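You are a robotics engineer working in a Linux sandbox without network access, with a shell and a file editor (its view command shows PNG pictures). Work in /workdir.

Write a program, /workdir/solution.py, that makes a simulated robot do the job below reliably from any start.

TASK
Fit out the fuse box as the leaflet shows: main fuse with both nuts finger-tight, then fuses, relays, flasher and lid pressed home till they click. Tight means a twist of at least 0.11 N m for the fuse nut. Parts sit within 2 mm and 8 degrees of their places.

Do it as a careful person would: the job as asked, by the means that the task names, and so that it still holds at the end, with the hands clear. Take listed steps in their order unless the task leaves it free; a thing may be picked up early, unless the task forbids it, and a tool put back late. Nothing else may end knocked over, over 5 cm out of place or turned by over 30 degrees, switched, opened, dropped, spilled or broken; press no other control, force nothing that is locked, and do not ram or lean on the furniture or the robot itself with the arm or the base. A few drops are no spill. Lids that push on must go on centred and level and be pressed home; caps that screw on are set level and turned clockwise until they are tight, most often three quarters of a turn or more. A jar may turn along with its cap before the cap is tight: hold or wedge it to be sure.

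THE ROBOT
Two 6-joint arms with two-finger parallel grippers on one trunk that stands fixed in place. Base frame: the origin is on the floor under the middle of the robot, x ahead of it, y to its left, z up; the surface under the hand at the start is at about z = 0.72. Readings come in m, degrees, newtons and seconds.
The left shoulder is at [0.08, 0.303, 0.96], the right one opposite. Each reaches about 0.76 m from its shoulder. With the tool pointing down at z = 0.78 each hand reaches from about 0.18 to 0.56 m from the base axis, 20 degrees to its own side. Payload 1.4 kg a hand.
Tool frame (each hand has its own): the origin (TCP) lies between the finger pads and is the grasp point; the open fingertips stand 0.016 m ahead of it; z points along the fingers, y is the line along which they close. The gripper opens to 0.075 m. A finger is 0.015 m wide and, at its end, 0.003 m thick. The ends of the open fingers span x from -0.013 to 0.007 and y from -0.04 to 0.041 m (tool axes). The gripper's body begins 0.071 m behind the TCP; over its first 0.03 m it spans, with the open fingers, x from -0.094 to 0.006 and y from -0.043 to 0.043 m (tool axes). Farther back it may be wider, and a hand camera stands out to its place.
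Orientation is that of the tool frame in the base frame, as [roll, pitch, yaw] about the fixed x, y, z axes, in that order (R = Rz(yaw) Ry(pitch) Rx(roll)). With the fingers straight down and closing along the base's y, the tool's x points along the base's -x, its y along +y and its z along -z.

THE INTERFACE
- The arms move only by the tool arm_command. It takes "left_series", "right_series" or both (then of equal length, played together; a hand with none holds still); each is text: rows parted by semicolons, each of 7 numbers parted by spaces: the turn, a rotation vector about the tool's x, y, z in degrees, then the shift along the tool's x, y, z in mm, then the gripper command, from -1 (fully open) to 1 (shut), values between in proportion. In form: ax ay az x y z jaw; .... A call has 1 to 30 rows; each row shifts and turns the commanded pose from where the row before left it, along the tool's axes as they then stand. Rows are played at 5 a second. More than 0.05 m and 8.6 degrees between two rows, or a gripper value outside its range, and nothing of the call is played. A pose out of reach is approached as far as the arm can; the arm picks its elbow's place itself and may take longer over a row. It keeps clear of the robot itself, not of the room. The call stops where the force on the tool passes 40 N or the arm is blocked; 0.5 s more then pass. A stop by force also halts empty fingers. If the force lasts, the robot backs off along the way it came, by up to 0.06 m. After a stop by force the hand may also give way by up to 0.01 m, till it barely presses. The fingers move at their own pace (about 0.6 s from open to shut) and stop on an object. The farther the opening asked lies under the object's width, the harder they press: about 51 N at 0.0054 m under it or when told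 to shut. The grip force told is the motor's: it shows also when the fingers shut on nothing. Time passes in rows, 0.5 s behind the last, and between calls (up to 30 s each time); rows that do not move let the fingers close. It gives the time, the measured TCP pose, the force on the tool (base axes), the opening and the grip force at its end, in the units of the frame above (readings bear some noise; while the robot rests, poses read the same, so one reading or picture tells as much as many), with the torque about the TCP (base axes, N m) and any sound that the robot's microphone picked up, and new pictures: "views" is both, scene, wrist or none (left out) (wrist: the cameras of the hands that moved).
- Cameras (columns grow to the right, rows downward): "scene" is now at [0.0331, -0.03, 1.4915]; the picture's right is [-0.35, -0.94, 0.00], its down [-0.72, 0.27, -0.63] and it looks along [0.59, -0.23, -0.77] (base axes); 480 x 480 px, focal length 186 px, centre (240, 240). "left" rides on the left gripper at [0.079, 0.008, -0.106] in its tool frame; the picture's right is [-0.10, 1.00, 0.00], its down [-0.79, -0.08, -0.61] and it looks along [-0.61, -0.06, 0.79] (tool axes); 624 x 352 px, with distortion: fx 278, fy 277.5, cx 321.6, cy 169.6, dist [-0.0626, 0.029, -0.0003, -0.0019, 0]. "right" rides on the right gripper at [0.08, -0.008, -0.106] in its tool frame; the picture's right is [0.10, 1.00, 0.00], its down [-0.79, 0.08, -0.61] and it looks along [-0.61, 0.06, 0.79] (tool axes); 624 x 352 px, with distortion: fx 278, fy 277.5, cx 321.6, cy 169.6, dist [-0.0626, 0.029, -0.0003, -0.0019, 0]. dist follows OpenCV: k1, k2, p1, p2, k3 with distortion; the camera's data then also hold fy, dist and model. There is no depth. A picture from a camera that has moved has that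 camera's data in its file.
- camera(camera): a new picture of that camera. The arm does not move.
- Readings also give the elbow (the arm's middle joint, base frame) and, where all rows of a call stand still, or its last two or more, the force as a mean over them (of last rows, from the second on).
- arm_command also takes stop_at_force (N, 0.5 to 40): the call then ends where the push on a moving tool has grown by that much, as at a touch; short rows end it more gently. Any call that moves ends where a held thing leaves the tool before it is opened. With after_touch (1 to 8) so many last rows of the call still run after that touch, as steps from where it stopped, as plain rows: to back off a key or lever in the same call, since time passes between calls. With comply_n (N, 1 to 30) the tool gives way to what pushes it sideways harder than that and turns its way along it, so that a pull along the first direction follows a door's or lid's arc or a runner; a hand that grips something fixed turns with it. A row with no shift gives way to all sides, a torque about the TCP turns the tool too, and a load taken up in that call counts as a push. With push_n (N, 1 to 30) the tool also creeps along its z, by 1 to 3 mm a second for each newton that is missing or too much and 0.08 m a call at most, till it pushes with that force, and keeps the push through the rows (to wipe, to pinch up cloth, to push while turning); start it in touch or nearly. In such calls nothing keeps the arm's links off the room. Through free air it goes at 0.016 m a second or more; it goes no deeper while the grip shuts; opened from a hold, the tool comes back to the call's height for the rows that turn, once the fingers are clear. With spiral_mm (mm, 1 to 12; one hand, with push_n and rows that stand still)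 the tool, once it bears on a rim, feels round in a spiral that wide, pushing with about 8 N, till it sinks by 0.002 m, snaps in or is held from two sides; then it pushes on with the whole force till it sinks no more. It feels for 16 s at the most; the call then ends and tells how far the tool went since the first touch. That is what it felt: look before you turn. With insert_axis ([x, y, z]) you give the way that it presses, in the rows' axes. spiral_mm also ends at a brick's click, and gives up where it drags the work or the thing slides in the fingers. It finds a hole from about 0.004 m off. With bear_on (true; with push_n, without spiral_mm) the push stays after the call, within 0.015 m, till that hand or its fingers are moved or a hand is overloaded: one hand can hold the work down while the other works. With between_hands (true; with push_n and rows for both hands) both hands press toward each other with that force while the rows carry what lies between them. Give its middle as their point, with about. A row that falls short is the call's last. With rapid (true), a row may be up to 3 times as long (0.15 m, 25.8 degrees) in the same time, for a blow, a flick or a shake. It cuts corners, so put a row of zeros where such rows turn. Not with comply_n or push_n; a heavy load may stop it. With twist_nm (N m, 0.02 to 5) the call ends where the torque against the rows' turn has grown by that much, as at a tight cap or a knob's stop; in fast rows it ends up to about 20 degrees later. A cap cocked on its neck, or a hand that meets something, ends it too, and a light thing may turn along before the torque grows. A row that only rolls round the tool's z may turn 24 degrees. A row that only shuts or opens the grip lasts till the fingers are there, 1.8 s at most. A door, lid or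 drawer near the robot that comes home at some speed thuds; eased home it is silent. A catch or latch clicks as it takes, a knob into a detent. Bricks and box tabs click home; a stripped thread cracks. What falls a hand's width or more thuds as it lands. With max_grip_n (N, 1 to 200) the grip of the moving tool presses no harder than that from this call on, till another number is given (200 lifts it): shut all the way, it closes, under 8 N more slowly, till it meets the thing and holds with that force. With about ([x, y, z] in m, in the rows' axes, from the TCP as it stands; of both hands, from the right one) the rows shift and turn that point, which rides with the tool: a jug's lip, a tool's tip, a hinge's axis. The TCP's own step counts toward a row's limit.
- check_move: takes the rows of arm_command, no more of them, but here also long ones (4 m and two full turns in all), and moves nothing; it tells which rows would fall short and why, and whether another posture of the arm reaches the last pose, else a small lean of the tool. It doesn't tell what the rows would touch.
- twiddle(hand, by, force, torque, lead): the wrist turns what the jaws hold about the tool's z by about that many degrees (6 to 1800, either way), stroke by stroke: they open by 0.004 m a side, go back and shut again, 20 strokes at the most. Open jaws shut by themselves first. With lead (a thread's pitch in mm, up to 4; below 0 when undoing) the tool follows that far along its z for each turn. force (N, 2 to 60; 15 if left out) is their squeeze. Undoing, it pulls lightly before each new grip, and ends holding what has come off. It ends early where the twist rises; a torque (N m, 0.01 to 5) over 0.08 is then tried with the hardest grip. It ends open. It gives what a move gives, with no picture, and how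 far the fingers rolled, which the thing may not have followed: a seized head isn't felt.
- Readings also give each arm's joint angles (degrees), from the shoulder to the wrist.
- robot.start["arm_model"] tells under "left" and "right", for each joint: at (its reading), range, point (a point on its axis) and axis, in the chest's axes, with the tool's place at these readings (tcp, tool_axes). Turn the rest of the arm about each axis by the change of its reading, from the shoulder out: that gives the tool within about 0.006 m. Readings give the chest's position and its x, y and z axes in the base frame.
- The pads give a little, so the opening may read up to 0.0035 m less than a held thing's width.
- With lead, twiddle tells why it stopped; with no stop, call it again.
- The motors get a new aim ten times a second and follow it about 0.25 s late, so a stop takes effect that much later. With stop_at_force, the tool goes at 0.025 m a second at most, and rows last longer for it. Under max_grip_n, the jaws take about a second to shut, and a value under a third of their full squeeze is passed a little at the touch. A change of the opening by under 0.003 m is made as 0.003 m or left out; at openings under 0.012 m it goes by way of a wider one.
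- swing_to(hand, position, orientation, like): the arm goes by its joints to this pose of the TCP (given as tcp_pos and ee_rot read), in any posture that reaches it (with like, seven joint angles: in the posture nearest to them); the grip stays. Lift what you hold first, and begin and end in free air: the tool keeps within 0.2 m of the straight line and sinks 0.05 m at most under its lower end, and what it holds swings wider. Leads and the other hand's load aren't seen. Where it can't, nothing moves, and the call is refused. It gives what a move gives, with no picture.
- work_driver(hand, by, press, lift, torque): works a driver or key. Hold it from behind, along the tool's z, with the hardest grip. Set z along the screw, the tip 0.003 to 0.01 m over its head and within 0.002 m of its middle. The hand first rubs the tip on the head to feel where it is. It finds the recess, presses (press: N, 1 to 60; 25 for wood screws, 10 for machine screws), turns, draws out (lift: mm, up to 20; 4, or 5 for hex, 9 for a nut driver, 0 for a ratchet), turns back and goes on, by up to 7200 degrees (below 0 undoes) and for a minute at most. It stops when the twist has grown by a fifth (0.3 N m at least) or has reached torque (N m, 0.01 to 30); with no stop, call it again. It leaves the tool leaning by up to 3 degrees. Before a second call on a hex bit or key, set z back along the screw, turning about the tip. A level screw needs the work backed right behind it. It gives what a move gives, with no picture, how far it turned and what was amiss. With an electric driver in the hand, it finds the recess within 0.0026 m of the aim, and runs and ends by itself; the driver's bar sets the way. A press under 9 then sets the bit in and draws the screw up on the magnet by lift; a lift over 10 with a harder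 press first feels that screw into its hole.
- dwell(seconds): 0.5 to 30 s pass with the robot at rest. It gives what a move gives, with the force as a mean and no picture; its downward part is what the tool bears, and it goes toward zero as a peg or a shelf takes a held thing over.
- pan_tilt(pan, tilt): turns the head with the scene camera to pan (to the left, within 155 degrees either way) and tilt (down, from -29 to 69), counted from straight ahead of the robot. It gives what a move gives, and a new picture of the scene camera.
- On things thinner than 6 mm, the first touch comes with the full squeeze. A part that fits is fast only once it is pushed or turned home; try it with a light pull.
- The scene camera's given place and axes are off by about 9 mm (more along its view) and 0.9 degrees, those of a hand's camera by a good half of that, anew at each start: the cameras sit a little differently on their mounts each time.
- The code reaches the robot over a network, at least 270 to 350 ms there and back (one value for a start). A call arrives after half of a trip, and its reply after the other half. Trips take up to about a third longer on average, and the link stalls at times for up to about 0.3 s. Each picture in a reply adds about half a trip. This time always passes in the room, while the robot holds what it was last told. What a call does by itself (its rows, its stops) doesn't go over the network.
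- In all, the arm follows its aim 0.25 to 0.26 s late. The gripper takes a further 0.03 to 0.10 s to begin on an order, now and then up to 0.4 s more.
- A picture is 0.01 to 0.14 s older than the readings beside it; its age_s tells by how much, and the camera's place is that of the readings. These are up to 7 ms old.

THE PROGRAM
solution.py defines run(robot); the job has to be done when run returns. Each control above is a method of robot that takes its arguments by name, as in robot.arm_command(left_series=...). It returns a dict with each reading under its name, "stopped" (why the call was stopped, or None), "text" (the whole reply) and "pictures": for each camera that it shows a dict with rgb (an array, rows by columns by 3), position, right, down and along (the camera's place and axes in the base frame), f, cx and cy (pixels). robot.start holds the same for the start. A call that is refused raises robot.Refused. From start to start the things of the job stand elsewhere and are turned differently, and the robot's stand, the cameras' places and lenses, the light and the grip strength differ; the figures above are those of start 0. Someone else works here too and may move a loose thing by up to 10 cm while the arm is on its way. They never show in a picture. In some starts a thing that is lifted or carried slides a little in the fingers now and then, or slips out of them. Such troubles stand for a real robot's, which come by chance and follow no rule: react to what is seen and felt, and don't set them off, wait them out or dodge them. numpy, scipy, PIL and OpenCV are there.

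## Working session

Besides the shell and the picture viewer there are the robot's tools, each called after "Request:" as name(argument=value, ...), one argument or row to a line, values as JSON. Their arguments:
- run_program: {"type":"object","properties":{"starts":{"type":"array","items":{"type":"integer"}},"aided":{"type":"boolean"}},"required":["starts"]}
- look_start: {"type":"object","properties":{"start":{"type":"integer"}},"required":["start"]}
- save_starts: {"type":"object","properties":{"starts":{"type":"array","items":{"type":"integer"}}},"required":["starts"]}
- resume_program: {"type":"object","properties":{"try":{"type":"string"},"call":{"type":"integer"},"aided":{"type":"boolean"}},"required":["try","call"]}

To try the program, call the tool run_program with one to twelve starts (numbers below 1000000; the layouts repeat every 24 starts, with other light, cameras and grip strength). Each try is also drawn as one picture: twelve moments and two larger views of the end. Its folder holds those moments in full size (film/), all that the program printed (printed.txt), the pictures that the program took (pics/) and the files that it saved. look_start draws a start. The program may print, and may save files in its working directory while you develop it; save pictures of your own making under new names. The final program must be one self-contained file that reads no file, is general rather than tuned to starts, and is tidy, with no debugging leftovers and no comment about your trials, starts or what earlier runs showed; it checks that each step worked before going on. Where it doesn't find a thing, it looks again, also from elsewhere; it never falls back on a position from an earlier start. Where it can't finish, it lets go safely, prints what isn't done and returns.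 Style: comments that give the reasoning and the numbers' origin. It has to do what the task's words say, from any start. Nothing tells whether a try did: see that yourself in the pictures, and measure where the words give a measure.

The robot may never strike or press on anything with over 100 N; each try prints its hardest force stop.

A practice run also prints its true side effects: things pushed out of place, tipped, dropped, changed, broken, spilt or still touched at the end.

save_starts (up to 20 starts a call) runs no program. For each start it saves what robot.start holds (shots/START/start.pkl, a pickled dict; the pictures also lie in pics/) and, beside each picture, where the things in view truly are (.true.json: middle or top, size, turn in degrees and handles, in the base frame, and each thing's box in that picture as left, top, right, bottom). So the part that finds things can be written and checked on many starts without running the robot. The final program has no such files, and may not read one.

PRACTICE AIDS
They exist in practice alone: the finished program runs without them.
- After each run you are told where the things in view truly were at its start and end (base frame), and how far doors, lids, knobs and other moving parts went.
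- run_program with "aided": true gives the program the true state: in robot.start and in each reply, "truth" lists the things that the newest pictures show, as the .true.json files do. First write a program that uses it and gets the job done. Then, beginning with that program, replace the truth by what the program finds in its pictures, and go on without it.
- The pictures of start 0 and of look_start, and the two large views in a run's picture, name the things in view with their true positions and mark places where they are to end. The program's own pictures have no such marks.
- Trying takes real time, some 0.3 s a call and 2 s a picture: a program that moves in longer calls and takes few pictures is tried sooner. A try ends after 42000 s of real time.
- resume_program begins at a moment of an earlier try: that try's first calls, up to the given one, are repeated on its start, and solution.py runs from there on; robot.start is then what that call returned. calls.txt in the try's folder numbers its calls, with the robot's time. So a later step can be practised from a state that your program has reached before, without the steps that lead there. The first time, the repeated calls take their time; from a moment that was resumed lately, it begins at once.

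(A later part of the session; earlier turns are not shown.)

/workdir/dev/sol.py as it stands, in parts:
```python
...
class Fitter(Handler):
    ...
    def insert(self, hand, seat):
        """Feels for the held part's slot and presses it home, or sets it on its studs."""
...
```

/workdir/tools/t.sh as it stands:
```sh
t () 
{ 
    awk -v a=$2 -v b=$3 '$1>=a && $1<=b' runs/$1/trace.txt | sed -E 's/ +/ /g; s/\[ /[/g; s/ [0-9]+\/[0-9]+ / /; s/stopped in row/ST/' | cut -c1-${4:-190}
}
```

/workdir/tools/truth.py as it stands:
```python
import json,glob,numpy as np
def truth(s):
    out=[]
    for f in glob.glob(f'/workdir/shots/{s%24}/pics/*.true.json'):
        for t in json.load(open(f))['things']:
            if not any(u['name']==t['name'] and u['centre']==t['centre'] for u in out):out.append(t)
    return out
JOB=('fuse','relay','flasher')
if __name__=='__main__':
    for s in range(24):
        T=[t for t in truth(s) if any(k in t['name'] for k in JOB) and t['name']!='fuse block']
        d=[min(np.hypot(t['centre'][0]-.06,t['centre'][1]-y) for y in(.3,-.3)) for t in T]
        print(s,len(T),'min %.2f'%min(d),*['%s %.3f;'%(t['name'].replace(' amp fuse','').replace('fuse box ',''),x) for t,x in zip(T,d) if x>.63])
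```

```bash
cd /workdir && sed -n 125,371p src/s2_arm.py; cat src/dbg.py
```

```text
        that keep the tool near its place: 4.2 mm of the foot for a degree of pitch, and 0.3 degrees of
        the first joint for one of yaw.
        """
        self.errors = errors
        self.offsets = errors[:6] + [0.3 * errors[4] - errors[17], 0.09 * DEG, 0.2 * DEG, 0, 0, 0]
        self.eye = nudge(self.eye_drawn, errors[6:12])
        self.foot = errors[12:15] + (np.array([4.2, 0, -0.6]) * errors[3] / DEG + [1.3, 0, -1.4]) * MM
        self.tilt = errors[15:] - (0, 0.89 * DEG, 0)

    def angles(self, T):
        """The arm's six angles for tool poses T, each up to a sign and a constant; NaN if too far.

        Shoulder, elbow and wrist pitch work in one upright plane, in which a point is written as a
        complex number: reach + i height.
        """
        wrist = T[..., :3, :3] @ self.wrist + T[..., :3, 3] - self.shoulder
        swing = np.arctan2(wrist[..., 1], wrist[..., 0])
        flat = (T[..., 0, :3] + 1j * T[..., 1, :3]) * np.exp(-1j * swing)[..., None]
        x, y, z = np.moveaxis(flat.real + 1j * T[..., 2, :3], -1, 0)
        z = z / np.abs(z)
        upper, fore, short = self.links
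        span = np.hypot(wrist[..., 0], wrist[..., 1]) + 1j * wrist[..., 2] - short * z - self.hinge
        cosine = (np.abs(span) ** 2 - upper ** 2 - fore ** 2) / (2 * upper * fore)
        bend = np.arccos(np.where(np.abs(cosine) < 1, cosine, np.nan))
        lift = np.angle(span) + np.arctan2(fore * np.sin(bend), upper + fore * np.cos(bend))
        return np.stack([swing, lift, bend, wrap(np.angle(z) - lift + bend), np.arcsin(flat.imag[..., 2].clip(-1, 1)),
                         np.arctan2((y / z).imag, -(x / z).imag)], -1)

    def postures(self, T, elbow=BENT, margin=4 * DEG):
        """Readings at which the tool is truly at the poses T; NaN where the arm cannot take them."""
        true = self.angles(T) * self.signs + self.zeros
        q = true - self.offsets
        near = ((q > self.limits[:, 0] - 5 * DEG) & (q < self.limits[:, 1] + 5 * DEG)).all(-1)
        for _ in range(5 * near.any()):
            q[near] = true[near] - self.slip(q[near])
        fine = near & ((q > self.limits[:, 0] + margin) & (q < self.limits[:, 1] - margin)).all(-1) & (q[..., 2] > elbow)
        return np.where(fine[..., None], q, np.nan)

    def solve(self, T, elbow=STRETCHED, margin=2 * DEG):
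        q = self.postures(T, elbow, margin)
        if np.isnan(q[0]):
            raise Trouble("out of the %s arm's reach" % self.side)
        return q

    # -- readings

    def read(self, reply):
        """Takes the state from a reply.  The joints come in tenths of a degree, and the tool's
        position in tenths of a millimetre; together they give the joints more finely."""
        name = self.side + "_"
        q = np.array(reply[name + "joint angles"], float)[JOINTS] * DEG
        R = Rotation.from_euler("xyz", reply[name + "ee_rot"], degrees=True).as_matrix()
        self.reading = pose(reply[name + "tcp_pos"], R)
        T, J = self.chain(q)
        weights = np.array([6e3] * 3 + [2e3] * 9)
        error = np.r_[self.reading[:3, 3] - T[:3, 3], rotvec(R @ T[:3, :3].T), np.zeros(6)]
        self.q = q + np.linalg.lstsq(np.vstack([J.T, np.eye(6)]) * weights[:, None], error * weights, rcond=None)[0]
        self.opening = reply[name + "opening"]
        self.grip_force = reply[name + "gripper_force"]
        self.force = np.array(reply.get(name + "mean force", reply[name + "contact_force"]), float)
        self.moment = np.array(reply[name + "moment"], float)
        self.reply = reply

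    def holding(self):
        return self.load is not None and self.opening > self.load.kind.thinnest

    def clicked(self):
        return "snap" in self.heard or "click" in self.heard

    def check_load(self):
        if not self.holding():
            raise Trouble("the %s slipped from the fingers" % self.load.name)

    def view(self, picture=None):
        """A picture of this hand's camera (a new one if none is given) with its true pose."""
        view = View(picture or self.robot.camera(camera=self.side)["pictures"][self.side])
        view.q, view.opening, view.tool, view.hand = self.q.copy(), self.opening, self.tool(), self
        view.T = view.tool @ self.eye
        margin = 2 if len(self.sightings) > 8 else 16        # pixels; the camera's mount is some 5 mm off at first
        view.free = view.outside([apply(view.tool, body) for body in finger_solids(self.opening) + [fill(GRIPPER_BODY, 0.02)]], margin)
        keep_view(view)  #DBG
        return view

    # -- moving

    def rows(self, commands):
        """Rows for arm_command that pass through the given joint commands."""
        rows, last = [], self.command
        for q in commands:
            step = between(self.forward(last), self.forward(q))
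            parts = int(max(np.linalg.norm(step[:3]) / 0.045, np.linalg.norm(step[3:]) / (7.8 * DEG))) + 1
            for k in range(parts):
                d = between(*(self.forward(last + (q - last) * (k + i) / parts) for i in (0, 1)))
                rows.append(" ".join("%.4f" % v for v in (*d[3:] / DEG, *d[:3] / MM, self.jaw)))
            last = q
        return rows

    def send(self, rows, **options):
        reply = self.robot.arm_command(**{self.side + "_series": ";".join(rows)}, **options)
        self.take(reply)
        return reply

    def take(self, reply):
        self.read(reply)
        self.heard += " ".join(line for line in reply["text"].splitlines() if line.startswith("heard"))
        trace(self, reply)  #DBG

    def play(self, commands, **options):
        """Commands the joints as given.  Returns whether all of it was played."""
        if self.adrift:
            self.rebase()
        rows = self.rows(commands)
        for first in range(0, len(rows), 30):
            reply = self.send(rows[first:first + 30], **options)
            if reply["stopped"] or "out of reach" in reply["text"]:
                self.command, self.adrift, self.stop = self.q.copy(), True, reply["stopped"] or "out of reach"
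                self.rebase()
                return False
        self.command = np.array(commands[-1])
        return True

    def rebase(self):
        """Sets the command to where the arm is.  Rows are relative, so that their small errors add up."""
        q, angles = self.q.copy(), Rotation.from_matrix(self.reading[:3, :3]).as_euler("xyz", degrees=True)
        with contextlib.suppress(self.robot.Refused):        # too near the robot's body
            self.take(self.robot.swing_to(hand=self.side, position=self.reading[:3, 3].tolist(),
                                          orientation=angles.tolist(), like=self.reply[self.side + "_joint angles"]))
            self.command, self.adrift = q, False

    def lead(self, direction):
        return np.where(direction > 0, self.edge[1], -self.edge[-1]) * np.abs(direction)

    def learn(self, missed, way, gain):
        """A joint that fell short has more friction than was thought, one that overshot has less.  The straighter the
        elbow, the more the controller's own aim for it scatters, and the less there is to learn."""
        gain = gain * min(1.0, self.q[2] / (60 * DEG)) ** np.array([0, 2, 3, 0, 0, 0])
        for j in np.flatnonzero(way):
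            edge = self.edge[int(way[j])]
            edge[j] = np.clip(edge[j] + gain[j] * np.clip(missed[j] * way[j], -0.6 * DEG, 0.6 * DEG), 0.1 * DEG, FRICTION[j] + 1.5 * DEG)

    def must_play(self, commands, **options):
        if not self.play(commands, **options):
            raise Trouble("the %s arm was stopped: %s" % (self.side, self.stop))

    def follow(self, path, learn=True, push=0.0, **options):
        """Moves the joints along `path`.  A joint only turns while its command leads it by its
        friction lag, so that lead is added on the way and taken off at the end."""
        at, way, commands = self.q.copy(), np.zeros(6), []
        for q in path:
            moving = np.abs(q - at) > 0.04 * DEG
            way = np.where(moving, np.sign(q - at), way)
            if not commands:
                commands.append(at + 0.8 * self.lead(way))
            at = np.where(moving, q, at)
            commands.append(at + self.lead(way) - push * self.lever((0, 0, TIP))[:, 2] / STIFFNESS)
        self.must_play(commands + commands[-1:] * 2 + [at], **options)
        if learn:
            self.learn(at - self.q, way, np.full(6, 0.6))

    def kick(self, step, **options):
        """A small step of the joints.  A lead that lasts for only one row moves a joint by 0.3 of what
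        it has beyond the friction, which gives finer steps than stick and slip otherwise allow."""
        start, way = self.q.copy(), np.sign(step)
        short = np.abs(step) < 0.35 * DEG
        held = start + np.where(short, 0, step + self.lead(way))
        peak = held + np.where(short, step / 0.3 + self.lead(way) + 0.2 * DEG * way, 0)
        self.must_play([held] * (0 if short.all() else 2) + [peak, start + step], **options)
        self.learn(start + step - self.q, way, np.where(short, 1.0, 0.5))

    def line(self, T, step=15 * MM, start=None):
        """Joint path that takes the tool straight to T."""
        A = self.tool(start)
        d = between(A, T)
        count = int(max(np.linalg.norm(d[:3]) / step, np.linalg.norm(d[3:]) / (5 * DEG))) + 1
        return [self.solve(nudge(A, d * k / count), STRETCHED - 4 * DEG, DEG) for k in range(1, count + 1)]

    def arc(self, goal, start=None):
        """Joint path that turns all joints evenly, in steps of about a row."""
        q = self.q if start is None else start
        count = int(np.abs((goal - q) / [4, 4, 4, 5, 6, 7]).max() / DEG) + 1
        return [q + (goal - q) * k / count for k in range(1, count + 1)]

    def go(self, T, step=15 * MM, **options):
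        self.follow(self.line(T, step), **options)

    def lever(self, point):
        """How `point` of the tool moves with each joint (by rows)."""
        T, J = self.chain(self.q + self.slip(self.q))
        return J[:, :3] + np.cross(J[:, 3:], T[:3, :3] @ point)

    def settle(self, T, point=(0, 0, TIP), within=0.5 * MM, angle=0.7 * DEG, weight=1.0, tries=30):
        """Brings `point` of the tool onto its place in the pose T; returns by how much it is still too high.

        T may be a function that tells the pose from a new picture.  Each step of a joint lands a little
        off, so as few joints move as will do: the wrist is left alone once it is within `angle`, and the
        large joints make up for it.  Where a `dip` follows, the error along its way has less `weight`.
        """
        options = {"views": "wrist"} if callable(T) else {}
        if callable(T):
            self.play([self.command], **options)
        for attempt in range(tries + 1):
            goal = T(self.view(self.reply["pictures"][self.side])) if callable(T) else T
            J, miss = self.lever(point), apply(goal, point) - apply(self.tool(), point)
            scale = np.eye(3) - (1 - weight) * np.outer(unit(J[1]), unit(J[1]))
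            error, step = miss @ scale, self.solve(goal) - self.q
            step *= np.abs(step) > angle * np.array([np.inf, np.inf, np.inf, 1, 0.7, 0.7]) * (1 + 0.15 * attempt)
            if (np.linalg.norm(error) < within and not step.any()) or attempt == tries:
                log('settled', attempt, error / MM, 'elbow %.0f' % (self.q[2] / DEG))  #DBG
                return -miss[2]
            J, within = J @ scale, within * 1.08
            error -= step @ J
            for joints in [], [0], [1], [0, 1], [0, 2], [1, 2], [0, 1, 2]:
                turns = np.linalg.solve(J[joints] @ J[joints].T + 1e-4 * np.eye(len(joints)), J[joints] @ error)
                if np.linalg.norm(error - turns @ J[joints]) < 0.7 * within:
                    break
            step[joints] = turns
            self.kick(step, **options)

    def dip(self, distance, force):
        """Lowers the tool by `distance` and on until it bears with about `force`.  The shoulder alone does
        it: a way that is known exactly, since the other joints stay stuck."""
        down = -self.lever((0, 0, TIP))[1, 2] * np.eye(6)[1]
        start = self.q + 0.9 * self.lead(np.sign(down))
        extra = distance * down / (down @ down) + force * down / STIFFNESS + 0.1 * self.lead(np.sign(down))
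        self.play([start + extra * k / 4 for k in range(5)] + [start + extra] * 2 + [self.q.copy()])

    def press(self, T, point, force, onward=False):
        """Moves `point` of the tool straight to its place in T and pushes on with `force`; `onward` from the last push.

        Each joint is commanded beyond its place by just the torque that this force asks of it.  A
        plain command beyond the contact would push askew and let the soft wrist fold.
        """
        goal = self.solve(T, STRETCHED - 4 * DEG, DEG)
        torque = self.lever(point) @ force
        way = np.where(np.abs(goal - self.q) > 0.12 * DEG, np.sign(goal - self.q), 0)
        start = self.command if onward else self.q + 0.9 * self.lead(way)
        peak = goal + 0.9 * self.lead(way) + torque / STIFFNESS
        self.play([*np.linspace(start, peak, 6)] + [peak] * 3)
        return self.force

    def ease(self):
        self.play([(self.command + self.q) / 2, self.q.copy()])

    def set_opening(self, opening):
        """Opens or closes the fingers to a width, with the arm at rest."""
        self.jaw = float(np.clip(1 - 2 * opening / FULL_OPENING, -1, 1))
        self.play([self.command] * 3)
import pickle as _pk, os as _os, time as _time, sys as _sys  #DBG
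np.set_printoptions(precision=2, suppress=True, linewidth=220)  #DBG
_D = dict(n=0, calls=0, f=None, t=None, t0=_time.time(), on=_os.path.exists('.link'), sim=0)  #DBG
def log(*a):  #DBG
    if not _D['on']: return print(*a) if _os.environ.get('V') else None  #DBG
    if _D['f'] is None: _D['f'] = open('log.txt', 'w')  #DBG
    print('[%d %d %.0f]' % (_D['calls'], _D['n'], _D['sim']), *a, file=_D['f'], flush=True)  #DBG
def trace(h, r):  #DBG
    if not _D['on']: return  #DBG
    if _D['t'] is None: _D['t'] = open('trace.txt', 'w')  #DBG
    _D['calls'] += 1; _D['sim'] = r['time']; _D['truth'] = r.get('truth')  #DBG
    extra = [l for l in r['text'].splitlines() if not l.startswith(('left_', 'right_', 'time', 'chest', 'head')) and 'joints allow' not in l]  #DBG
    print(_D['calls'], r['time'], '%.0f/%.0f' % (_time.time() - _D['t0'], _time.process_time()), _sys._getframe(2).f_code.co_name, h.side[0], 'tip', apply(h.tool(), (0, 0, TIP)) / MM, 'q', h.q / DEG, 'F', h.force, 'M', h.moment, 'op', h.opening, h.grip_force, r['stopped'] or '', *extra, file=_D['t'], flush=True)  #DBG
    if _time.time() - _D['t0'] > _D.get('limit', 1e9): raise _Stop()  #DBG
class _Stop(Exception): pass  #DBG
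def keep_view(v):  #DBG
    if not _D['on']: return  #DBG
    _D['n'] += 1; v.n = _D['n']; d = dict(v.__dict__); d['side'] = d.pop('hand').side if 'hand' in d else 'scene'  #DBG
    d['rgb'] = cv2.imencode('.png', v.rgb)[1]; d['free'] = cv2.imencode('.png', v.free)[1]; d['truth'] = _D.get('truth')  #DBG
    _os.makedirs('v', exist_ok=True); _pk.dump(d, open('v/%04d.pkl' % _D['n'], 'wb'))  #DBG
def load_view(run, n):  #DBG
    v = View.__new__(View); v.__dict__ = _pk.load(open('%s/v/%04d.pkl' % (run, n), 'rb'))  #DBG
    v.rgb = cv2.imdecode(v.rgb, -1); v.free = cv2.imdecode(v.free, -1); return v  #DBG
def draw(v, shapes, centre=None, size=60, zoom=4, text=''):  #DBG
    c = v.project(shapes[0][1][:3, 3] if centre is None else centre)  #DBG
    im = cv2.warpAffine(v.rgb[:, :, ::-1], np.array([[zoom, 0, zoom * (size / 2 - c[0])], [0, zoom, zoom * (size / 2 - c[1])]]), (int(size * zoom),) * 2, flags=cv2.INTER_CUBIC)  #DBG
    im = np.ascontiguousarray(np.clip(im * float(np.clip(150 / (np.percentile(im, 80) + 1), 1, 2.2)), 0, 255).astype(np.uint8))  #DBG
    for k, (shape, T) in enumerate(shapes):  #DBG
        for p in (v.project(apply(T, visible_edges(shape, T, v, ())[0])) - c + size / 2) * zoom:  #DBG
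            cv2.circle(im, tuple(int(x) for x in np.clip(p, -1e4, 1e4) * 8), 6, [(255, 255, 0), (255, 0, 255), (0, 255, 0)][k % 3], -1, cv2.LINE_AA, 3)  #DBG
    cv2.putText(im, text, (3, 13), 0, .42, (0, 255, 255), 1); return im  #DBG
class _P(_pk.Pickler):  #DBG
    def persistent_id(self, o):  #DBG
        if o is _D.get('robot', 0): return 'robot'  #DBG
        if isinstance(o, type) and globals().get(o.__name__) is o and o.__module__ == View.__module__: return 'c' + o.__name__  #DBG
        if isinstance(o, Kind): return 'k' + [k for k, v in KINDS.items() if v is o][0]  #DBG
        if isinstance(o, np.ndarray) and o.ndim > 1 and o.shape[:2] == (352, 624): return 'none'  #DBG
class _U(_pk.Unpickler):  #DBG
    def persistent_load(self, p): return _D.get('robot') if p == 'robot' else None if p == 'none' else KINDS[p[1:]] if p[0] == 'k' else globals()[p[1:]]  #DBG
def checkpoint(obj, name):  #DBG
    if not _D['on']: return  #DBG
    _D['robot'] = obj.robot; _os.makedirs('cp', exist_ok=True); log('checkpoint', name)  #DBG
    _P(open('cp/%09.1f_%s.pkl' % (_D['sim'], name.replace(' ', '_')), 'wb')).dump(obj)  #DBG
def restore(robot, path=None):  #DBG
    import glob; _D['robot'] = robot  #DBG
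    if path is None:  #DBG
        c = glob.glob('/workdir/runs/*_start%s/cp/*.pkl' % _os.getcwd().split('start')[-1])  #DBG
        path = min(sorted(c)[::-1], key=lambda f: round(abs(float(f.split('/')[-1].split('_')[0]) - robot.start['time']), 1))  #DBG
    log('restore', path, robot and robot.start['time']); obj = _U(open(path, 'rb')).load()  #DBG
    for h in obj.hands: h.errors = np.r_[h.errors, 0][:18]  #DBG
    for h in obj.hands if robot else (): q = h.q; h.read(robot.start); log('drift', (h.q - q) / DEG)  #DBG
    return obj  #DBG
_S = []  #DBG
def shot(v, shapes, text='', centre=None, size=None):  #DBG
    if not _D['on']: return  #DBG
    if size is None: size = float(np.clip(2.6 * 278 * (shapes[0][0].high - shapes[0][0].low).max() / np.linalg.norm(shapes[0][1][:3, 3] - v.centre), 60, 400))  #DBG
    _os.makedirs('s', exist_ok=True); _S.append(0)  #DBG
    cv2.imwrite('s/%04d_%d.jpg' % (len(_S), v.n), cv2.resize(draw(v, shapes, centre, size, 240.01 / size, '%d%s %s' % (v.n, v.hand.side[0], text)), (240, 240)))  #DBG
def keep_held(v, kind, T, r):  #DBG
    if not _D['on']: return  #DBG
    _os.makedirs('h', exist_ok=True); _pk.dump(([k for k, x in KINDS.items() if x is kind][0], T, [(h.tool(), h.opening, h.load is not None) for h in r.hands]), open('h/%04d.pkl' % v.n, 'wb'))  #DBG
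```

```bash
cd /workdir && cat tools/story tools/l; tools/story 044_start36 'TROUBLE|RESULT|DRAG|LAY|PICK' 150 | head -70
```

```text
#!/bin/bash
# tools/story RUN [pattern]
for d in /workdir/runs/$1*; do echo "== $(basename $d)"; grep -E "${2:-TROUBLE|RESULT|DRAG|PICK|MEET|checkpoint (found|calib|gath)}" $d/log.txt | sed -E 's/ +/ /g; s/\[ /[/g; s/\.( |\])/\1/g; s/ fuse of slot /#/' | cut -c1-${3:-110}; done
#!/bin/bash
# tools/l RUN from to [exclude pattern] [width]: log lines by call number
awk -v a=$2 -v b=$3 '{n=substr($1,2)+0} /^\[/ && n>=a && n<=b' /workdir/runs/$1/log.txt | grep -vE "${4:- box |settled|checkpoint}" | sed -E 's/ +/ /g; s/\[ /[/g; s/\.( |\])/\1/g; s/ fuse of slot /#/' | cut -c1-${5:-130}
== 044_start36
[248 81 561] DRAG 40 A cartridge right [-77.27 -20.71 0 ] [1.92 82.08 46.07 2.44 88.15 88.83] [-0 0.79 -0.62]
[292 89 673] DRAG 40 A cartridge right [-65 0 0] [1.71 78.8 53.35 -1.45 87.79 88.58] [-0 0.79 -0.62]
[327 97 769] DRAG 40 A cartridge right [-65 0 0] [1.79 78.69 53.57 -1.56 87.78 88.58] [-0 0.79 -0.62]
[359 105 865] DRAG fan relay right [-82.27 47.5 0 ] [4.1 79.32 51.68 -4.33 95.26 -86.04] [-0 -0.83 -0.56]
[387 113 944] DRAG pump relay left [-70.71 70.71 0 ] [17.07 84.65 38.36 -1.47 89.39 58.23] [-0.43 -0.75 -0.5 ]
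[427 121 1057] DRAG pump relay left [-70.71 70.71 0 ] [17.19 84.69 38.34 -1.49 89.39 58.23] [-0.43 -0.75 -0.5 ]
[454 129 1160] DRAG pump relay left [-70.71 70.71 0 ] [17.23 84.33 39.13 -1.89 89.38 58.24] [-0.43 -0.75 -0.5 ]
[482 137 1248] PICK main fuse left [-0 -0 1] [1 0 0] 15 0 0.0120 0.0340
[494 139 1280] LAY main fuse [0.32 0 0.73] [-0 -0 1]
[502 139 1299] PICK main fuse right [0 0 1] [0 1 0] 40 0 0.0105 0.0420
[518 141 1339] TROUBLE the fingers missed the main fuse 
[536 145 1386] PICK main fuse right [0 0 1] [0 -1 0] 40 0 0.0105 0.0420
[552 147 1428] TROUBLE the fingers missed the main fuse 
[570 151 1472] PICK main fuse right [0 0 1] [0 -1 0] 40 0 0.0105 0.0420
[620 172 1588] RESULT main fuse
[620 172 1588] PICK left nut left [0 -0 1] [0 1 0] 15 0 0.0100 0.0290
[641 174 1643] LAY left nut [0.32 0 0.72] [0 -0 1]
[649 174 1663] PICK left nut right [0 0 1] [0 1 0] 40 0 0.0100 0.0290
[883 297 2151] TROUBLE the left nut did not go in 
[887 297 2159] LAY left nut [0.32 0 0.73] [0 -0 1]
[907 301 2218] PICK left nut right [0 0 1] [0.87 -0.5 0 ] 40 0 0.0100 0.0290
[1916 714 4337] RESULT left nut
[1916 714 4337] PICK right nut right [0 0 1] [0 1 0] 30 0 0.0100 0.0290
[2513 968 5658] RESULT right nut
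[2513 968 5658] PICK 30 A cartridge right [1 -0 -0] [0 -1 0] 0 0 0.0100 0.0300
[2528 970 5691] LAY 30 A cartridge [0.32 0 0.73] [1 -0 -0]
[2536 970 5710] PICK 30 A cartridge right [1 -0 -0] [0 1 0] 0 0 0.0100 0.0300
[2630 1008 5910] RESULT 30 A cartridge
[2630 1008 5910] DRAG 40 A cartridge right [-62.79 16.82 0 ] [9.6 78.62 49.24 7.92 118.86 93.86] [-0.28 0.74 -0.61]
[2667 1016 5995] DRAG 40 A cartridge right [-62.79 16.82 0 ] [9.51 78.53 49.38 7.87 118.87 93.86] [-0.28 0.74 -0.61]
[2696 1024 6066] DRAG 40 A cartridge right [-62.79 16.82 0 ] [9.55 78.66 49.13 7.99 118.86 93.86] [-0.28 0.74 -0.61]
[2730 1032 6145] DRAG 40 A cartridge right [-62.79 16.82 0 ] [9.49 78.56 49.33 7.9 118.87 93.86] [-0.28 0.74 -0.61]
[2763 1040 6222] DRAG 40 A cartridge right [-62.79 16.82 0 ] [9.5 78.77 48.9 8.11 118.87 93.86] [-0.28 0.74 -0.61]
[2795 1048 6303] DRAG 40 A cartridge right [-62.79 16.82 0 ] [9.43 79.13 48.09 8.53 118.87 93.85] [-0.28 0.74 -0.61]
[2822 1056 6371] TROUBLE the 40 A cartridge could not be brought to its seat 
[2843 1061 6419] DRAG 40 A cartridge right [-62.79 16.82 0 ] [9.43 79.03 48.24 8.48 118.87 93.85] [-0.28 0.74 -0.61]
[2873 1069 6490] DRAG 40 A cartridge right [-67.61 18.12 0 ] [9.34 79.47 47.28 8.97 118.87 93.84] [-0.28 0.74 -0.61]
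[2905 1077 6572] DRAG 40 A cartridge right [-67.61 18.12 0 ] [9.3 79.7 46.81 9.2 118.88 93.83] [-0.28 0.74 -0.61]
[2934 1085 6643] DRAG 40 A cartridge right [-67.61 18.12 0 ] [9.26 79.75 46.7 9.25 118.88 93.83] [-0.28 0.74 -0.61]
[2965 1093 6715] DRAG 40 A cartridge right [-67.61 18.12 0 ] [9.29 80.12 45.91 9.65 118.88 93.82] [-0.28 0.74 -0.61]
[2994 1101 6787] DRAG 40 A cartridge right [-67.61 18.12 0 ] [9.32 80.14 45.85 9.69 118.88 93.82] [-0.28 0.74 -0.61]
[3027 1109 6870] TROUBLE the 40 A cartridge could not be brought to its seat 
[3047 1114 6917] DRAG 40 A cartridge right [-67.61 18.12 0 ] [9.13 80.25 45.56 9.86 118.89 93.82] [-0.28 0.74 -0.61]
[3078 1122 6996] PICK 40 A cartridge right [1 -0 -0] [0 0 1] 40 0 0.0100 0.0380
[3100 1124 7037] LAY 40 A cartridge [0.32 0 0.73] [1 -0 -0]
[3108 1124 7059] PICK 40 A cartridge right [1 -0 -0] [0 1 0] 0 0 0.0100 0.0300
[3177 1147 7209] RESULT 40 A cartridge
[3177 1147 7209] PICK horn relay right [0 -1 0] [1 0 0] 0 0 0.0210 0.0440
[3296 1199 7457] RESULT horn relay
[3296 1199 7457] PICK fan relay right [0 -1 0] [1 0 0] 40 0 0.0210 0.0440
[3313 1201 7498] LAY fan relay [0.32 0 0.73] [0 -1 0]
[3321 1201 7522] PICK fan relay right [0 -1 0] [1 0 0] 0 0 0.0210 0.0440
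[3325 1202 7531] TROUBLE the fan relay lies otherwise than it seemed 
[3346 1207 7584] PICK fan relay right [0 -1 0] [1 0 0] 0 0 0.0210 0.0440
[3417 1229 7742] RESULT fan relay
[3417 1229 7742] DRAG pump relay left [-70.71 70.71 0 ] [17.14 84.81 38.09 -1.36 89.39 58.22] [-0.43 -0.75 -0.5 ]
```

```bash
cd /workdir && tools/l 044_start36 494 620 ' box |checkpoint' 120 | head -60; cat tools/sv tools/vv | head -40
```

```text
[494 139 1280] LAY main fuse [0.32 0 0.73] [-0 -0 1]
[499 139 1292] settled 2 [-0.24 0.25 -0.13] elbow 104
[502 139 1299] PICK main fuse right [0 0 1] [0 1 0] 40 0 0.0105 0.0420
[507 140 1316] locate main fuse 0.83 shown 1.00 True [-0.72 1.34 0.13] [-0.79 0.64 0.83]
[511 140 1324] settled 3 [-1.28 -0.97 0.37] elbow 134
[512 141 1325] locate main fuse 0.80 shown 1.00 True [-0.33 -0.29 -0.13] [-1.01 0.95 0.34]
[515 141 1332] settled 2 [-0.16 -0.42 -0.2 ] elbow 131
[517 141 1337] shut right 0.0396 0.0260
[518 141 1339] TROUBLE the fingers missed the main fuse 
[533 144 1377] faces main [0.79 3.13 0.69 2.43 0.69 2.17]
[533 144 1377] faces main [0.22 2.61 0.1 2.66 0.12 1.05]
[533 144 1377] cand neutral main 0.79 [-277.31 -35.02 -22.01] True
[533 144 1377] cand neutral main 0.22 [-186.03 -165.46 -21.84] False
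[536 145 1386] faces main [0.78 3.14 0.67 2.42 0.55 2.1 ]
[536 145 1386] faces main [0.23 2.63 0.1 2.72 0.12 1.28]
[536 145 1386] faces main [0 0.97 -0.07 0.73 -0.02 1.19]
[536 145 1386] cand neutral main 0.78 [-277.49 -35.05 -22 ] True
[536 145 1386] cand neutral main 0.23 [-186.73 -165.23 -21.83] False
[536 145 1386] FOUND main fuse 0.78 [0.32 0 0.73] [0 0 1]
[536 145 1386] PICK main fuse right [0 0 1] [0 -1 0] 40 0 0.0105 0.0420
[541 146 1404] locate main fuse 0.83 shown 1.00 True [0.04 0.05 0.02] [-0.84 0.58 0.33]
[543 146 1409] settled 1 [0.4 0.62 0.39] elbow 134
[544 147 1410] locate main fuse 0.78 shown 1.00 True [-0.2 -0.17 -0.08] [-0.86 0.92 -0.12]
[549 147 1420] settled 4 [-0.41 -0.08 0.45] elbow 131
[551 147 1425] shut right 0.0396 0.0260
[552 147 1428] TROUBLE the fingers missed the main fuse 
[567 150 1465] faces main [0.76 3.28 0.6 2.49 0.59 1.98]
[567 150 1465] cand neutral main 0.76 [-277.08 -35.81 -21.87] True
[570 151 1472] faces main [0.78 2.96 0.66 2.39 0.47 2.02]
[570 151 1472] faces main [0.21 2.65 0.07 2.34 0.02 1.49]
[570 151 1472] cand neutral main 0.78 [-277.33 -35.5 -22.07] True
[570 151 1472] cand neutral main 0.21 [-190.82 -162.39 -21.83] False
[570 151 1472] FOUND main fuse 0.78 [0.32 0 0.73] [0 0 1]
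[570 151 1472] PICK main fuse right [0 0 1] [0 -1 0] 40 0 0.0105 0.0420
[575 152 1491] locate main fuse 0.83 shown 1.00 True [0.26 0.17 0.08] [-0.88 0.56 0.58]
[578 152 1497] settled 2 [1.01 0.63 1.24] elbow 134
[579 153 1499] locate main fuse 0.80 shown 1.00 True [0.29 -1.16 -0.2 ] [-0.86 0.87 -0.55]
[582 153 1505] settled 2 [-0.14 0.22 0.12] elbow 131
[584 153 1510] shut right 0.0251 0.0260
[590 155 1526] held right 3.09 [-0.68 -0.35 -0.11]
[598 161 1542] settled 5 [-0.06 0.39 0.41] elbow 63
[600 162 1547] at [0.75 0.2 16.46] [-0.09 0.21 -0.09] [1.34 0.88 2.02] 
[601 162 1550] pressed 3.0 [-0.36 0.4 6.79]
[603 163 1553] at [2.35 1.5 16.53] [0.36 -0.28 -0.05] [0.87 0.87 3.75] 
[604 163 1556] pressed 3.0 [-0.98 0.75 9.11]
[606 164 1559] at [2.75 1.69 16.65] [0.37 -0.48 -0.1 ] [0.36 0.8 3.78] 
[606 164 1559] gauge -0.6 [2.16 -0.31 15 ]
[613 169 1573] settled 4 [0.08 0.06 -0.04] elbow 65
[615 170 1577] at [0.16 0.19 11.71] [-0.01 -0.13 -0.02] [1.67 -0.13 0.02] 
[616 170 1581] pressed 3.0 [1.23 0.09 1.28]
[618 171 1584] at [0.11 -0.62 1.25] [-0.12 -0.18 -0.12] [0.51 0.3 -0.33] 
[620 172 1588] RESULT main fuse
[620 172 1588] PICK left nut left [0 -0 1] [0 1 0] 15 0 0.0100 0.0290
#!/usr/bin/env python3
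# sv RUN cols first_view last_view  : shots (crops) by view number, read from their order in the log
import sys,glob,cv2,re;sys.path.insert(0,'/workdir/tools');from mont import mont
ims=[]
for spec in sys.argv[2:]:
    r,a,b=spec.split(':'); run=sorted(glob.glob('/workdir/runs/'+r+('' if 'start' in r else '_*')))[-1]
    F=sorted(glob.glob(run+'/s/*.jpg'))
    ims+=[cv2.imread(f) for f in F if '_' in f.split('/')[-1] and int(a)<=int(f.split('_')[-1][:-4])<=int(b)]
mont(ims[:40],int(sys.argv[1]))
#!/usr/bin/env python3
# vv RUN cols n1 n2 ... -> pics/a.png (whole views)
import sys,glob,pickle,cv2,numpy as np;sys.path.insert(0,'/workdir/tools');from mont import mont
ims=[]
for a in sys.argv[3:]:
    r,n=a.split(':') if ':' in a else (sys.argv[1],a)
    run=sorted(glob.glob('/workdir/runs/'+r+('' if 'start' in r else '_*')))[-1]
    d=pickle.load(open('%s/v/%04d.pkl'%(run,int(n)),'rb'));im=np.ascontiguousarray(cv2.imdecode(d['rgb'],-1)[:,:,::-1]);im=cv2.resize(im,(624,352));cv2.putText(im,n+d['side'][0],(4,16),0,.5,(0,255,255));ims.append(im)
mont(ims,int(sys.argv[2]))
```

```bash
cd /workdir && tools/l 044_start36 649 800 ' box |checkpoint' 120 | head -70
```

```text
[649 174 1663] PICK left nut right [0 0 1] [0 1 0] 40 0 0.0100 0.0290
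[654 175 1680] locate left nut 0.84 shown 1.00 True [-0.6 1.63 0.21] [-0.22 0.25 -0.49]
[656 175 1685] settled 1 [1.13 1.1 -0.35] elbow 135
[657 176 1687] locate left nut 0.74 shown 1.00 True [-0.54 0.06 -0.1 ] [-0.23 0.21 -3.28]
[660 176 1693] settled 2 [-0.06 0.3 0.33] elbow 133
[662 176 1698] shut right 0.0121 0.0130
[668 178 1713] held right 3.11 [0.19 -0.35 0.09]
[676 184 1729] settled 5 [0.31 -0.45 0.16] elbow 69
[678 185 1734] at [-0.24 0.78 14.36] [0.07 0.35 0.16] [0.19 0.5 0.63] 
[679 185 1737] pressed 3.0 [-1.9 -1.06 4.4 ]
[681 186 1740] at [0.26 0.93 14.47] [0.09 0.29 0.07] [-0.27 0.21 1.86] 
[682 186 1744] pressed 3.0 [-1.98 -0.59 4.83]
[684 187 1747] at [0.77 1.53 14.39] [0.27 0.14 0.14] [-0.16 -0.15 1.69] 
[684 187 1747] gauge -0.2 [1.75 -0.34 13.46]
[697 198 1773] settled 10 [-0.19 0.51 0.14] elbow 70
[699 199 1777] at [0.48 -1.18 14.19] [0.03 0.29 -0.01] [-1 -0.68 0.75] 
[700 199 1780] pressed 3.0 [-3.24 -1.34 4.94]
[702 200 1783] at [0.81 -0.89 14.17] [0.07 0.23 -0.03] [-0.94 -0.1 1.7 ] 
[703 200 1787] pressed 3.0 [-2.85 -1.19 4.89]
[705 201 1790] at [1.29 -0.6 14.16] [0.22 0.13 -0.02] [-0.02 -0.03 1.25] 
[705 201 1790] gauge 0.0 [1.82 -0.34 13.35]
[711 205 1802] settled 3 [0.06 -0.26 -0.38] elbow 71
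[713 206 1806] at [-0.87 0.02 14.26] [0.14 0.08 0.09] [0.33 0.02 1.27] 
[714 206 1809] pressed 3.0 [-1.89 -0.71 4.8 ]
[716 207 1812] at [-0.31 0.6 14.16] [0.3 -0.04 0.14] [1.07 0.41 1.25] 
[717 207 1816] pressed 3.0 [-0.97 -0.18 4.78]
[719 208 1819] at [0 0.78 14.13] [0.36 -0.05 0.17] [-0.23 -0.2 1.49] 
[719 208 1819] gauge 0.1 [1.95 -0.34 13.15]
[727 214 1835] settled 5 [-0.21 0.36 0.12] elbow 69
[729 215 1840] at [1.35 -0.27 14.12] [-0.16 0.14 0.05] [0.48 0.26 1.38] 
[730 215 1843] pressed 3.0 [-1.34 -0.82 5.01]
[732 216 1846] at [1.8 0.04 14.12] [-0.12 0.06 0.01] [-0.46 -0.33 1.9 ] 
[733 216 1849] pressed 3.0 [-1.88 -0.49 4.7 ]
[735 217 1852] at [1.97 0.08 14.17] [-0.08 0.01 -0.02] [1.46 0.38 1.39] 
[735 217 1852] gauge 0.0 [2.01 -0.35 13.07]
[741 219 1864] held right 3.03 [-0.22 -0 -0.05]
[750 226 1882] settled 6 [0.28 0.41 -0.31] elbow 70
[752 227 1886] at [0.27 -0.38 14.27] [-0.17 0.29 -0.01] [1.92 1.02 0.82] 
[753 227 1890] pressed 3.0 [-2.18 -0.7 4.85]
[755 228 1892] at [1.46 0.68 14.23] [0.09 -0.01 0.06] [-0.05 0.03 1.8 ] 
[756 228 1896] pressed 3.0 [-1.19 -0.49 5.2 ]
[758 229 1899] at [2.12 1.25 14.15] [0.17 -0.09 0.1 ] [0.43 0.09 1.78] 
[758 229 1899] gauge 0.0 [1.89 -0.35 12.87]
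[767 236 1916] settled 6 [-0.3 -0.26 0.18] elbow 69
[769 237 1921] at [1.83 1.51 14.07] [-0.29 0.15 -0.26] [-1.73 -0.6 1.01] 
[770 237 1924] pressed 3.0 [-3.61 -1.62 6 ]
[772 238 1927] at [2.38 1.99 14.05] [-0.13 0.01 -0.2 ] [-0.75 -0.12 1.58] 
[773 238 1930] pressed 3.0 [-2.23 -0.82 5.06]
[775 239 1933] at [2.81 2.28 14.03] [-0.07 -0.05 -0.23] [-0.11 0.2 1.48] 
[775 239 1933] gauge 0.2 [2.22 -0.36 12.37]
[784 246 1951] settled 6 [0.17 0.57 -0.07] elbow 69
[786 247 1955] at [0.19 0.07 14.27] [-0.22 0.09 -0.24] [-1.36 -1.04 1.81] 
[787 247 1958] pressed 3.0 [-2.18 -1.08 5.67]
[789 248 1961] at [1.01 0.86 14.25] [-0.11 -0.11 -0.23] [0.02 -0.15 1.58] 
[790 248 1964] pressed 3.0 [-2.85 -1.25 6.13]
[792 249 1968] at [1.95 1.58 14.21] [0.08 -0.27 -0.21] [-0.78 -0.32 1.55] 
[792 249 1968] gauge -0.0 [2.2 -0.36 12.4 ]
```

```bash
cd /workdir && cat tools/probes.py | head -30; python3 tools/probes.py 044 2>&1 | grep -E "==|nut|main" | cut -c1-260
```

```text
import re,glob,sys,numpy as np
num=lambda s:np.array([float(x) for x in re.findall(r'-?\d+\.\d*(?:e[-+]\d+)?',s)])
pat=sys.argv[2] if len(sys.argv)>2 else ''
for d in sorted(glob.glob('/workdir/runs/%s*'%sys.argv[1])):
    o=None;prev=''
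    for l in open(d+'/log.txt'):
        if 'checkpoint above' in l: o=[d.split('start')[-1],l.split('above')[1].strip().replace(' fuse of slot ','#')]
        if o is None: continue
        if ' at [' in l:
            a=num(l.split(' at ')[1])
            if 'pressed' in prev: o.append('%.0fN:%.1f'%(num(prev.split('pressed')[1])[-1],a[2]))
            elif 'held' not in prev: o.append('| (%.1f,%.1f) %.1f'%tuple(a[:3]))
        if ' box' not in l: prev=l
        if 'RESULT' in l or 'TROUBLE' in l or 'stroke' in l:
            if re.search(pat,o[1]): print(' '.join(o)[:int(sys.argv[3]) if len(sys.argv)>3 else 230],'FAIL' if 'TROUBLE' in l else '')
            o=None
25 main fuse | (0.0,-0.2) 18.1 7N:18.1 6N:18.0 | (-0.6,0.6) 15.2 1N:5.7 3N:-0.1 
25 left nut | (0.1,-0.0) 6.8 5N:6.7 
25 right nut | (-1.0,0.7) 13.1 4N:6.7 
27 main fuse | (-0.3,0.0) 14.9 1N:3.0 4N:-0.1 
27 left nut | (0.1,-0.4) 14.1 5N:14.0 6N:14.0 | (-1.9,0.6) 14.1 5N:14.1 6N:14.1 | (1.5,0.4) 14.1 9N:14.1 10N:14.2 | (-0.5,1.2) 13.1 2N:7.6 
27 right nut | (-0.6,0.1) 12.5 3N:5.9 
34 main fuse | (-1.1,-0.3) 16.0 1N:3.0 6N:-0.8 
34 left nut | (-0.2,-0.1) 14.3 9N:14.2 10N:14.2 | (0.9,-0.1) 14.2 5N:14.2 6N:14.2 | (-2.3,1.0) 7.7 2N:7.7 
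34 right nut | (0.7,0.3) 7.5 2N:7.6 
36 main fuse | (0.8,0.2) 16.5 7N:16.5 9N:16.6 | (0.2,0.2) 11.7 1N:1.2 
36 left nut | (-0.2,0.8) 14.4 4N:14.5 5N:14.4 | (0.5,-1.2) 14.2 5N:14.2 5N:14.2 | (-0.9,0.0) 14.3 5N:14.2 5N:14.1 | (1.4,-0.3) 14.1 5N:14.1 5N:14.2 | (0.3,-0.4) 14.3 5N:14.2 5N:14.2 | (1.8,1.5) 14.1 6N:14.1 5N:14.0 | (0.2,0.1) 14. FAIL
36 left nut | (-0.4,-0.0) 14.0 5N:14.1 5N:14.1 | (1.4,0.5) 14.2 6N:14.1 5N:14.2 | (0.3,0.5) 14.1 6N:14.1 6N:14.1 | (-0.8,0.2) 14.1 5N:14.2 5N:14.2 | (-0.5,-1.6) 13.3 5N:7.2 
36 right nut | (0.1,-0.2) 14.1 5N:13.9 6N:13.9 | (0.5,-0.1) 14.2 6N:14.2 8N:14.0 | (-1.2,0.6) 14.6 5N:14.1 5N:14.2 | (1.6,1.2) 14.2 8N:14.1 8N:12.9 8N:12.6 8N:12.7 11N:12.3 | (0.4,0.6) 16.5 7N:16.3 7N:16.0 | (-0.6,-0.9) 9.5 5N:9.5 
38 main fuse | (-1.3,-0.4) 14.6 0N:1.5 4N:-1.0 
38 left nut | (-0.7,-0.2) 12.7 3N:5.8 
38 right nut | (-2.7,-0.9) 13.2 9N:13.1 6N:13.2 | (-0.4,0.1) 7.4 0N:7.4 
42 main fuse | (-0.3,1.0) 10.3 1N:3.0 4N:-0.2 
42 left nut | (-0.3,1.3) 10.5 5N:7.8 
43 main fuse | (-0.3,-0.8) 11.0 1N:1.8 6N:-0.2 
43 right nut | (-0.4,-0.8) 13.1 2N:7.3 
```

```bash
cd /workdir && tools/story 044_start42 'TROUBLE|RESULT|DRAG|LAY|PICK|FOUND.*nut' 100 | grep -v "^\[[0-9 ]*\] DRAG" | head -70
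```

```text
== 044_start42
[392 128 1044] FOUND left nut 0.84 [0.37 0.04 0.72] [0 0 1]
[392 128 1044] FOUND right nut 0.42 [0.48 0.61 0.73] [-0 1 0]
[421 135 1161] FOUND right nut 0.74 [0.51 0.62 0.72] [0 0 1]
[447 142 1234] FOUND right nut 0.65 [0.49 0.61 0.73] [-0 1 -0]
[940 294 2543] FOUND right nut
[1137 345 3025] TROUBLE no grip can lift the 10 A#4 
[1183 356 3136] TROUBLE no grip can lift the 10 A#4 
[1188 356 3153] PICK main fuse left [0 0 1] [0 1 0] 10 0 0.0105 0.0420
[1223 368 3228] RESULT main fuse
[1223 368 3228] PICK left nut left [0 0 1] [0 1 0] 0 0 0.0100 0.0290
[1509 431 4000] RESULT left nut
[1509 431 4000] PICK right nut left [0 1 -0] [0 0 -1] 30 0 0.0110 0.0260
[1513 432 4012] TROUBLE the right nut is not where it was 
[1530 436 4055] FOUND right nut 0.34 [0.48 -0.19 0.72] [0 0 1]
[1530 436 4055] PICK right nut right [0 -0 1] [0 -1 0] 0 0 0.0100 0.0290
[1542 438 4082] TROUBLE the fingers missed the right nut 
[1998 583 5217] FOUND right nut
[2003 583 5232] PICK 30 A cartridge right [1 -0 -0] [0 1 0] 0 0 0.0100 0.0300
[2044 585 5310] TROUBLE the fingers missed the 30 A cartridge 
[2068 591 5360] PICK 30 A cartridge right [1 -0 -0] [0 1 0] 0 0 0.0100 0.0300
[2110 593 5440] TROUBLE the fingers missed the 30 A cartridge 
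[2130 598 5482] PICK 30 A cartridge right [1 -0 -0] [0 1 0] 0 0 0.0100 0.0300
[2172 600 5562] TROUBLE the fingers missed the 30 A cartridge 
[2193 605 5608] PICK 30 A cartridge right [1 -0 -0] [0 1 0] 0 0 0.0100 0.0300
[2270 627 5759] RESULT 30 A cartridge
[2476 675 6223] TROUBLE the 40 A cartridge could not be brought to its seat 
[2667 728 6685] TROUBLE the 40 A cartridge could not be brought to its seat 
[2881 781 7187] TROUBLE the 40 A cartridge could not be brought to its seat 
[3085 834 7680] TROUBLE the 40 A cartridge could not be brought to its seat 
[3288 887 8177] TROUBLE the 40 A cartridge could not be brought to its seat 
[3293 887 8190] PICK horn relay left [0 -1 0] [-1 0 0] 40 0 0.0210 0.0440
[3305 889 8218] LAY horn relay [0.28 -0.06 0.73] [0 -1 0]
[3314 889 8245] PICK horn relay right [0 -1 0] [1 0 0] 0 0 0.0210 0.0440
[3383 908 8402] RESULT horn relay
[3383 908 8402] PICK fan relay left [0 -1 0] [1 0 0] 0 0 0.0210 0.0440
[3395 910 8432] LAY fan relay [0.3 0 0.73] [0 -1 0]
[3403 910 8454] PICK fan relay right [0 -1 0] [1 0 0] 0 0 0.0210 0.0440
[3482 935 8622] RESULT fan relay
[3482 935 8622] PICK pump relay left [0 -1 0] [1 0 0] 0 0 0.0210 0.0440
[3493 937 8646] LAY pump relay [0.3 0 0.73] [0 -1 0]
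[3500 937 8664] PICK pump relay right [0 -1 0] [1 0 0] 0 0 0.0210 0.0440
[3576 961 8828] RESULT pump relay
[3576 961 8828] PICK flasher right [0.28 -0.96 -0 ] [0.96 0.28 0 ] 12 0 0.0210 0.0440
```

```bash
cd /workdir && tools/l 044_start42 2003 2044 ' box |checkpoint' 120; source tools/t.sh; t 044_start42 2008 2044 150 | awk 'NR<8 || NR%4==0'; tools/l 044_start42 1 392 ' box |checkpoint|settled' 120 | grep nut; python3 - <<E
import sys; sys.path.insert(0,'tools')
from truth import truth
print([ (t['name'],t['centre']) for t in truth(18) ] if isinstance(truth(18),list) else {k:v for k,v in truth(18).items() if 'nut' in k or 'cartr' in k})
E
```

```text
[2003 583 5232] PICK 30 A cartridge right [1 -0 -0] [0 1 0] 0 0 0.0100 0.0300
[2007 584 5241] locate 30 A cartridge 0.97 shown 1.00 True [1.24 1.35 0 ] [0 0.02 -0.37]
[2007 584 5241] print pink 0.130 0.060
[2010 584 5247] settled 2 [-1.13 0.55 -0.89] elbow 79
[2011 585 5248] locate 30 A cartridge 0.98 shown 1.00 True [0.1 -0.65 0.04] [-0.03 -0 0.15]
[2042 585 5307] settled 30 [0.03 -1.39 -10.11] elbow 76
[2043 585 5308] shut right 0.0 0.0140
[2044 585 5310] TROUBLE the fingers missed the 30 A cartridge 
2008 5243.7 send r tip [439.64 -116.34 735.04] q [21.19 53.85 79.71 49.33 92.17 64.88] F [-0.7 -0.1 -0.8] M [-0.01 0. 0.03] op 0.0291 0.0 
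2009 5245.6 send r tip [445.22 -114.65 738.81] q [21.11 53.87 78.62 49.63 92.1 64.89] F [1. 1.2 -0.1] M [0. 0.01 0.01] op 0.0291 0.0 
2010 5247.0 send r tip [444.63 -115.28 737.73] q [21.06 54.04 78.58 49.71 92.1 64.82] F [-2.2 -0.8 0.6] M [0. -0.04 0. ] op 0.0291 0.0 
2011 5248.3 send r tip [444.75 -115.45 737.97] q [21.03 54. 78.6 49.71 92.1 64.85] F [-0.87 -0.27 0.08] M [0.03 0.05 -0.02] op 0.0291 0.1 
2012 5250.9 send r tip [445.51 -114.79 735. ] q [21.13 54.31 78.72 49.02 92.19 64.8 ] F [-0.7 -0.7 6. ] M [0.01 -0.08 0.03] op 0.0288 0.1 
2013 5252.8 send r tip [445.81 -114.88 735.07] q [21.07 54.31 78.71 48.99 92.13 64.82] F [-0.4 -0.5 9. ] M [0.07 -0.15 -0.03] op 0.0288 0.1 
2014 5254.6 send r tip [445.44 -114.54 734.77] q [20.92 54.31 78.9 48.8 91.6 64.83] F [-1.4 -2.6 9.1] M [0.06 -0.2 -0.03] op 0.0288 0.0 
2015 5256.4 send r tip [445.38 -114.33 734.76] q [20.99 54.3 78.9 48.79 91.7 64.82] F [-1.6 -1.8 10. ] M [0.04 -0.24 -0.01] op 0.0288 0.0 
2019 5263.9 send r tip [445.53 -114.34 735.04] q [21.31 54.76 77.8 49.92 92.49 64.8 ] F [-0.8 -2. 9.2] M [0.08 -0.18 -0.03] op 0.0288 0.1 
2023 5271.2 send r tip [445.42 -114.08 734.63] q [20.98 54.16 79.19 48.42 91.61 64.71] F [-1.7 -0.8 10.5] M [0.03 -0.22 -0.04] op 0.0288 0.0 
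2027 5278.7 send r tip [442.23 -103.45 734.26] q [20.9 54.68 79.09 47.99 87.76 64.73] F [-1.6 -0.4 8.9] M [0.1 -0.18 -0.04] op 0.0288 0.0 
2031 5286.1 send r tip [442.5 -103.44 734.75] q [21.5 54.78 78.41 48.72 89.27 64.68] F [-1.5 -0.5 7.3] M [0.06 -0.13 -0.05] op 0.0291 0.0 
2035 5293.6 send r tip [442.16 -103.6 734.77] q [21.48 54.99 78.02 49.22 89.24 64.72] F [-1. 0.7 7.6] M [0.11 -0.13 -0.01] op 0.0288 0.1 
2039 5301.1 send r tip [445.61 -113.95 735.35] q [20.91 55.78 76. 51.69 91.41 64.67] F [-4. -3.2 6.8] M [0.05 -0.17 -0.03] op 0.0288 0.0 
2043 5308.4 send r tip [450.44 -110.66 735.43] q [20.29 55.81 76.21 50.19 89.39 64.68] F [-0.95 -0.42 3.83] M [-0.03 -0.03 0.02] op 0.0 45.1 
[172 57 391] cand neutral nut 0.72 [-107.3 -123.22 -23.31] True
[172 57 391] cand neutral nut 0.26 [277.95 310.09 -23.29] True
[172 57 391] cand neutral nut 0.16 [159.8 -217.43 -23.3 ] False
[244 80 580] cand neutral nut 0.81 [-107.24 -122.38 -23.3 ] True
[319 105 807] faces nut [0.82 3.36 0.59 3.04]
[319 105 807] faces nut [0.41 0.91 0.43 0.75]
[319 105 807] faces nut [0.51 2.82 0.42 2.99]
[319 105 807] faces nut [0 0.27 -0.1 0.26]
[319 105 807] faces nut [0.32 2.47 0.21 2.41]
[319 105 807] faces nut [0 0.69 -0.1 0.35]
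[319 105 807] cand neutral nut 0.82 [-106.42 -122.51 -23.3 ] True
[319 105 807] cand neutral nut 0.51 [272.87 317.48 -23.3 ] True
[319 105 807] cand neutral nut 0.41 [313.15 457.32 -23.31] False
[319 105 807] cand neutral nut 0.32 [220.6 -533.95 -23.3 ] False
[392 128 1044] faces nut [0.84 2.4 0.72 2.41]
[392 128 1044] faces nut [0.5 1.84 0.42 2.55]
[392 128 1044] faces nut [0.19 1.35 0.23 0.6 ]
[392 128 1044] faces nut [0 0.27 -0.1 0.26]
[392 128 1044] faces nut [0 0.3 -0.1 0.28]
[392 128 1044] faces nut [0 0.41 -0.1 0.45]
[392 128 1044] faces nut [0 0.37 -0.1 0.4 ]
[392 128 1044] faces nut [0.12 0.59 -0.05 0.58]
[392 128 1044] cand neutral nut 0.84 [-106.84 -122.29 -23.3 ] True
[392 128 1044] cand neutral nut 0.42 [270.45 315.82 -21.77] True
[392 128 1044] cand neutral nut 0.19 [311.59 312.2 -23.3 ] False
[392 128 1044] FOUND left nut 0.84 [0.37 0.04 0.72] [0 0 1]
[392 128 1044] FOUND right nut 0.42 [0.48 0.61 0.73] [-0 1 0]
[392 128 1044] DRAG right nut left [-5.18 19.32 0 ] [-41.71 61.02 64.56 39.47 88.46 52.13] [-0.1 -0.18 -0.98]
[('main fuse', [0.247, 0.086, 0.726]), ('ten amp fuse', [0.69, 0.167, 0.722]), ('fifteen amp fuse', [0.655, 0.092, 0.722]), ('twenty amp fuse', [0.729, 0.094, 0.722]), ('ten amp fuse', [0.72, -0.011, 0.722]), ('thirty amp fuse', [0.505, 0.116, 0.727]), ('fifteen amp fuse', [0.507, 0.097, 0.722]), ('five amp fuse', [0.339, -0.009, 0.722]), ('twenty amp fuse', [0.364, -0.083, 0.722]), ('horn relay', [0.613, 0.202, 0.734]), ('fan relay', [0.277, 0.04, 0.734]), ('pump relay', [0.509, 0.248, 0.734]), ('flasher unit', [0.353, 0.078, 0.734]), ('cartridge fuse', [0.441, -0.114, 0.726]), ('cartridge fuse', [0.692, 0.018, 0.726]), ('fuse nut', [0.373, 0.038, 0.725])]
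```

```bash
cd /workdir && tools/vv 044_start42 2 584 585 605 606
```

```text
(no output)
```

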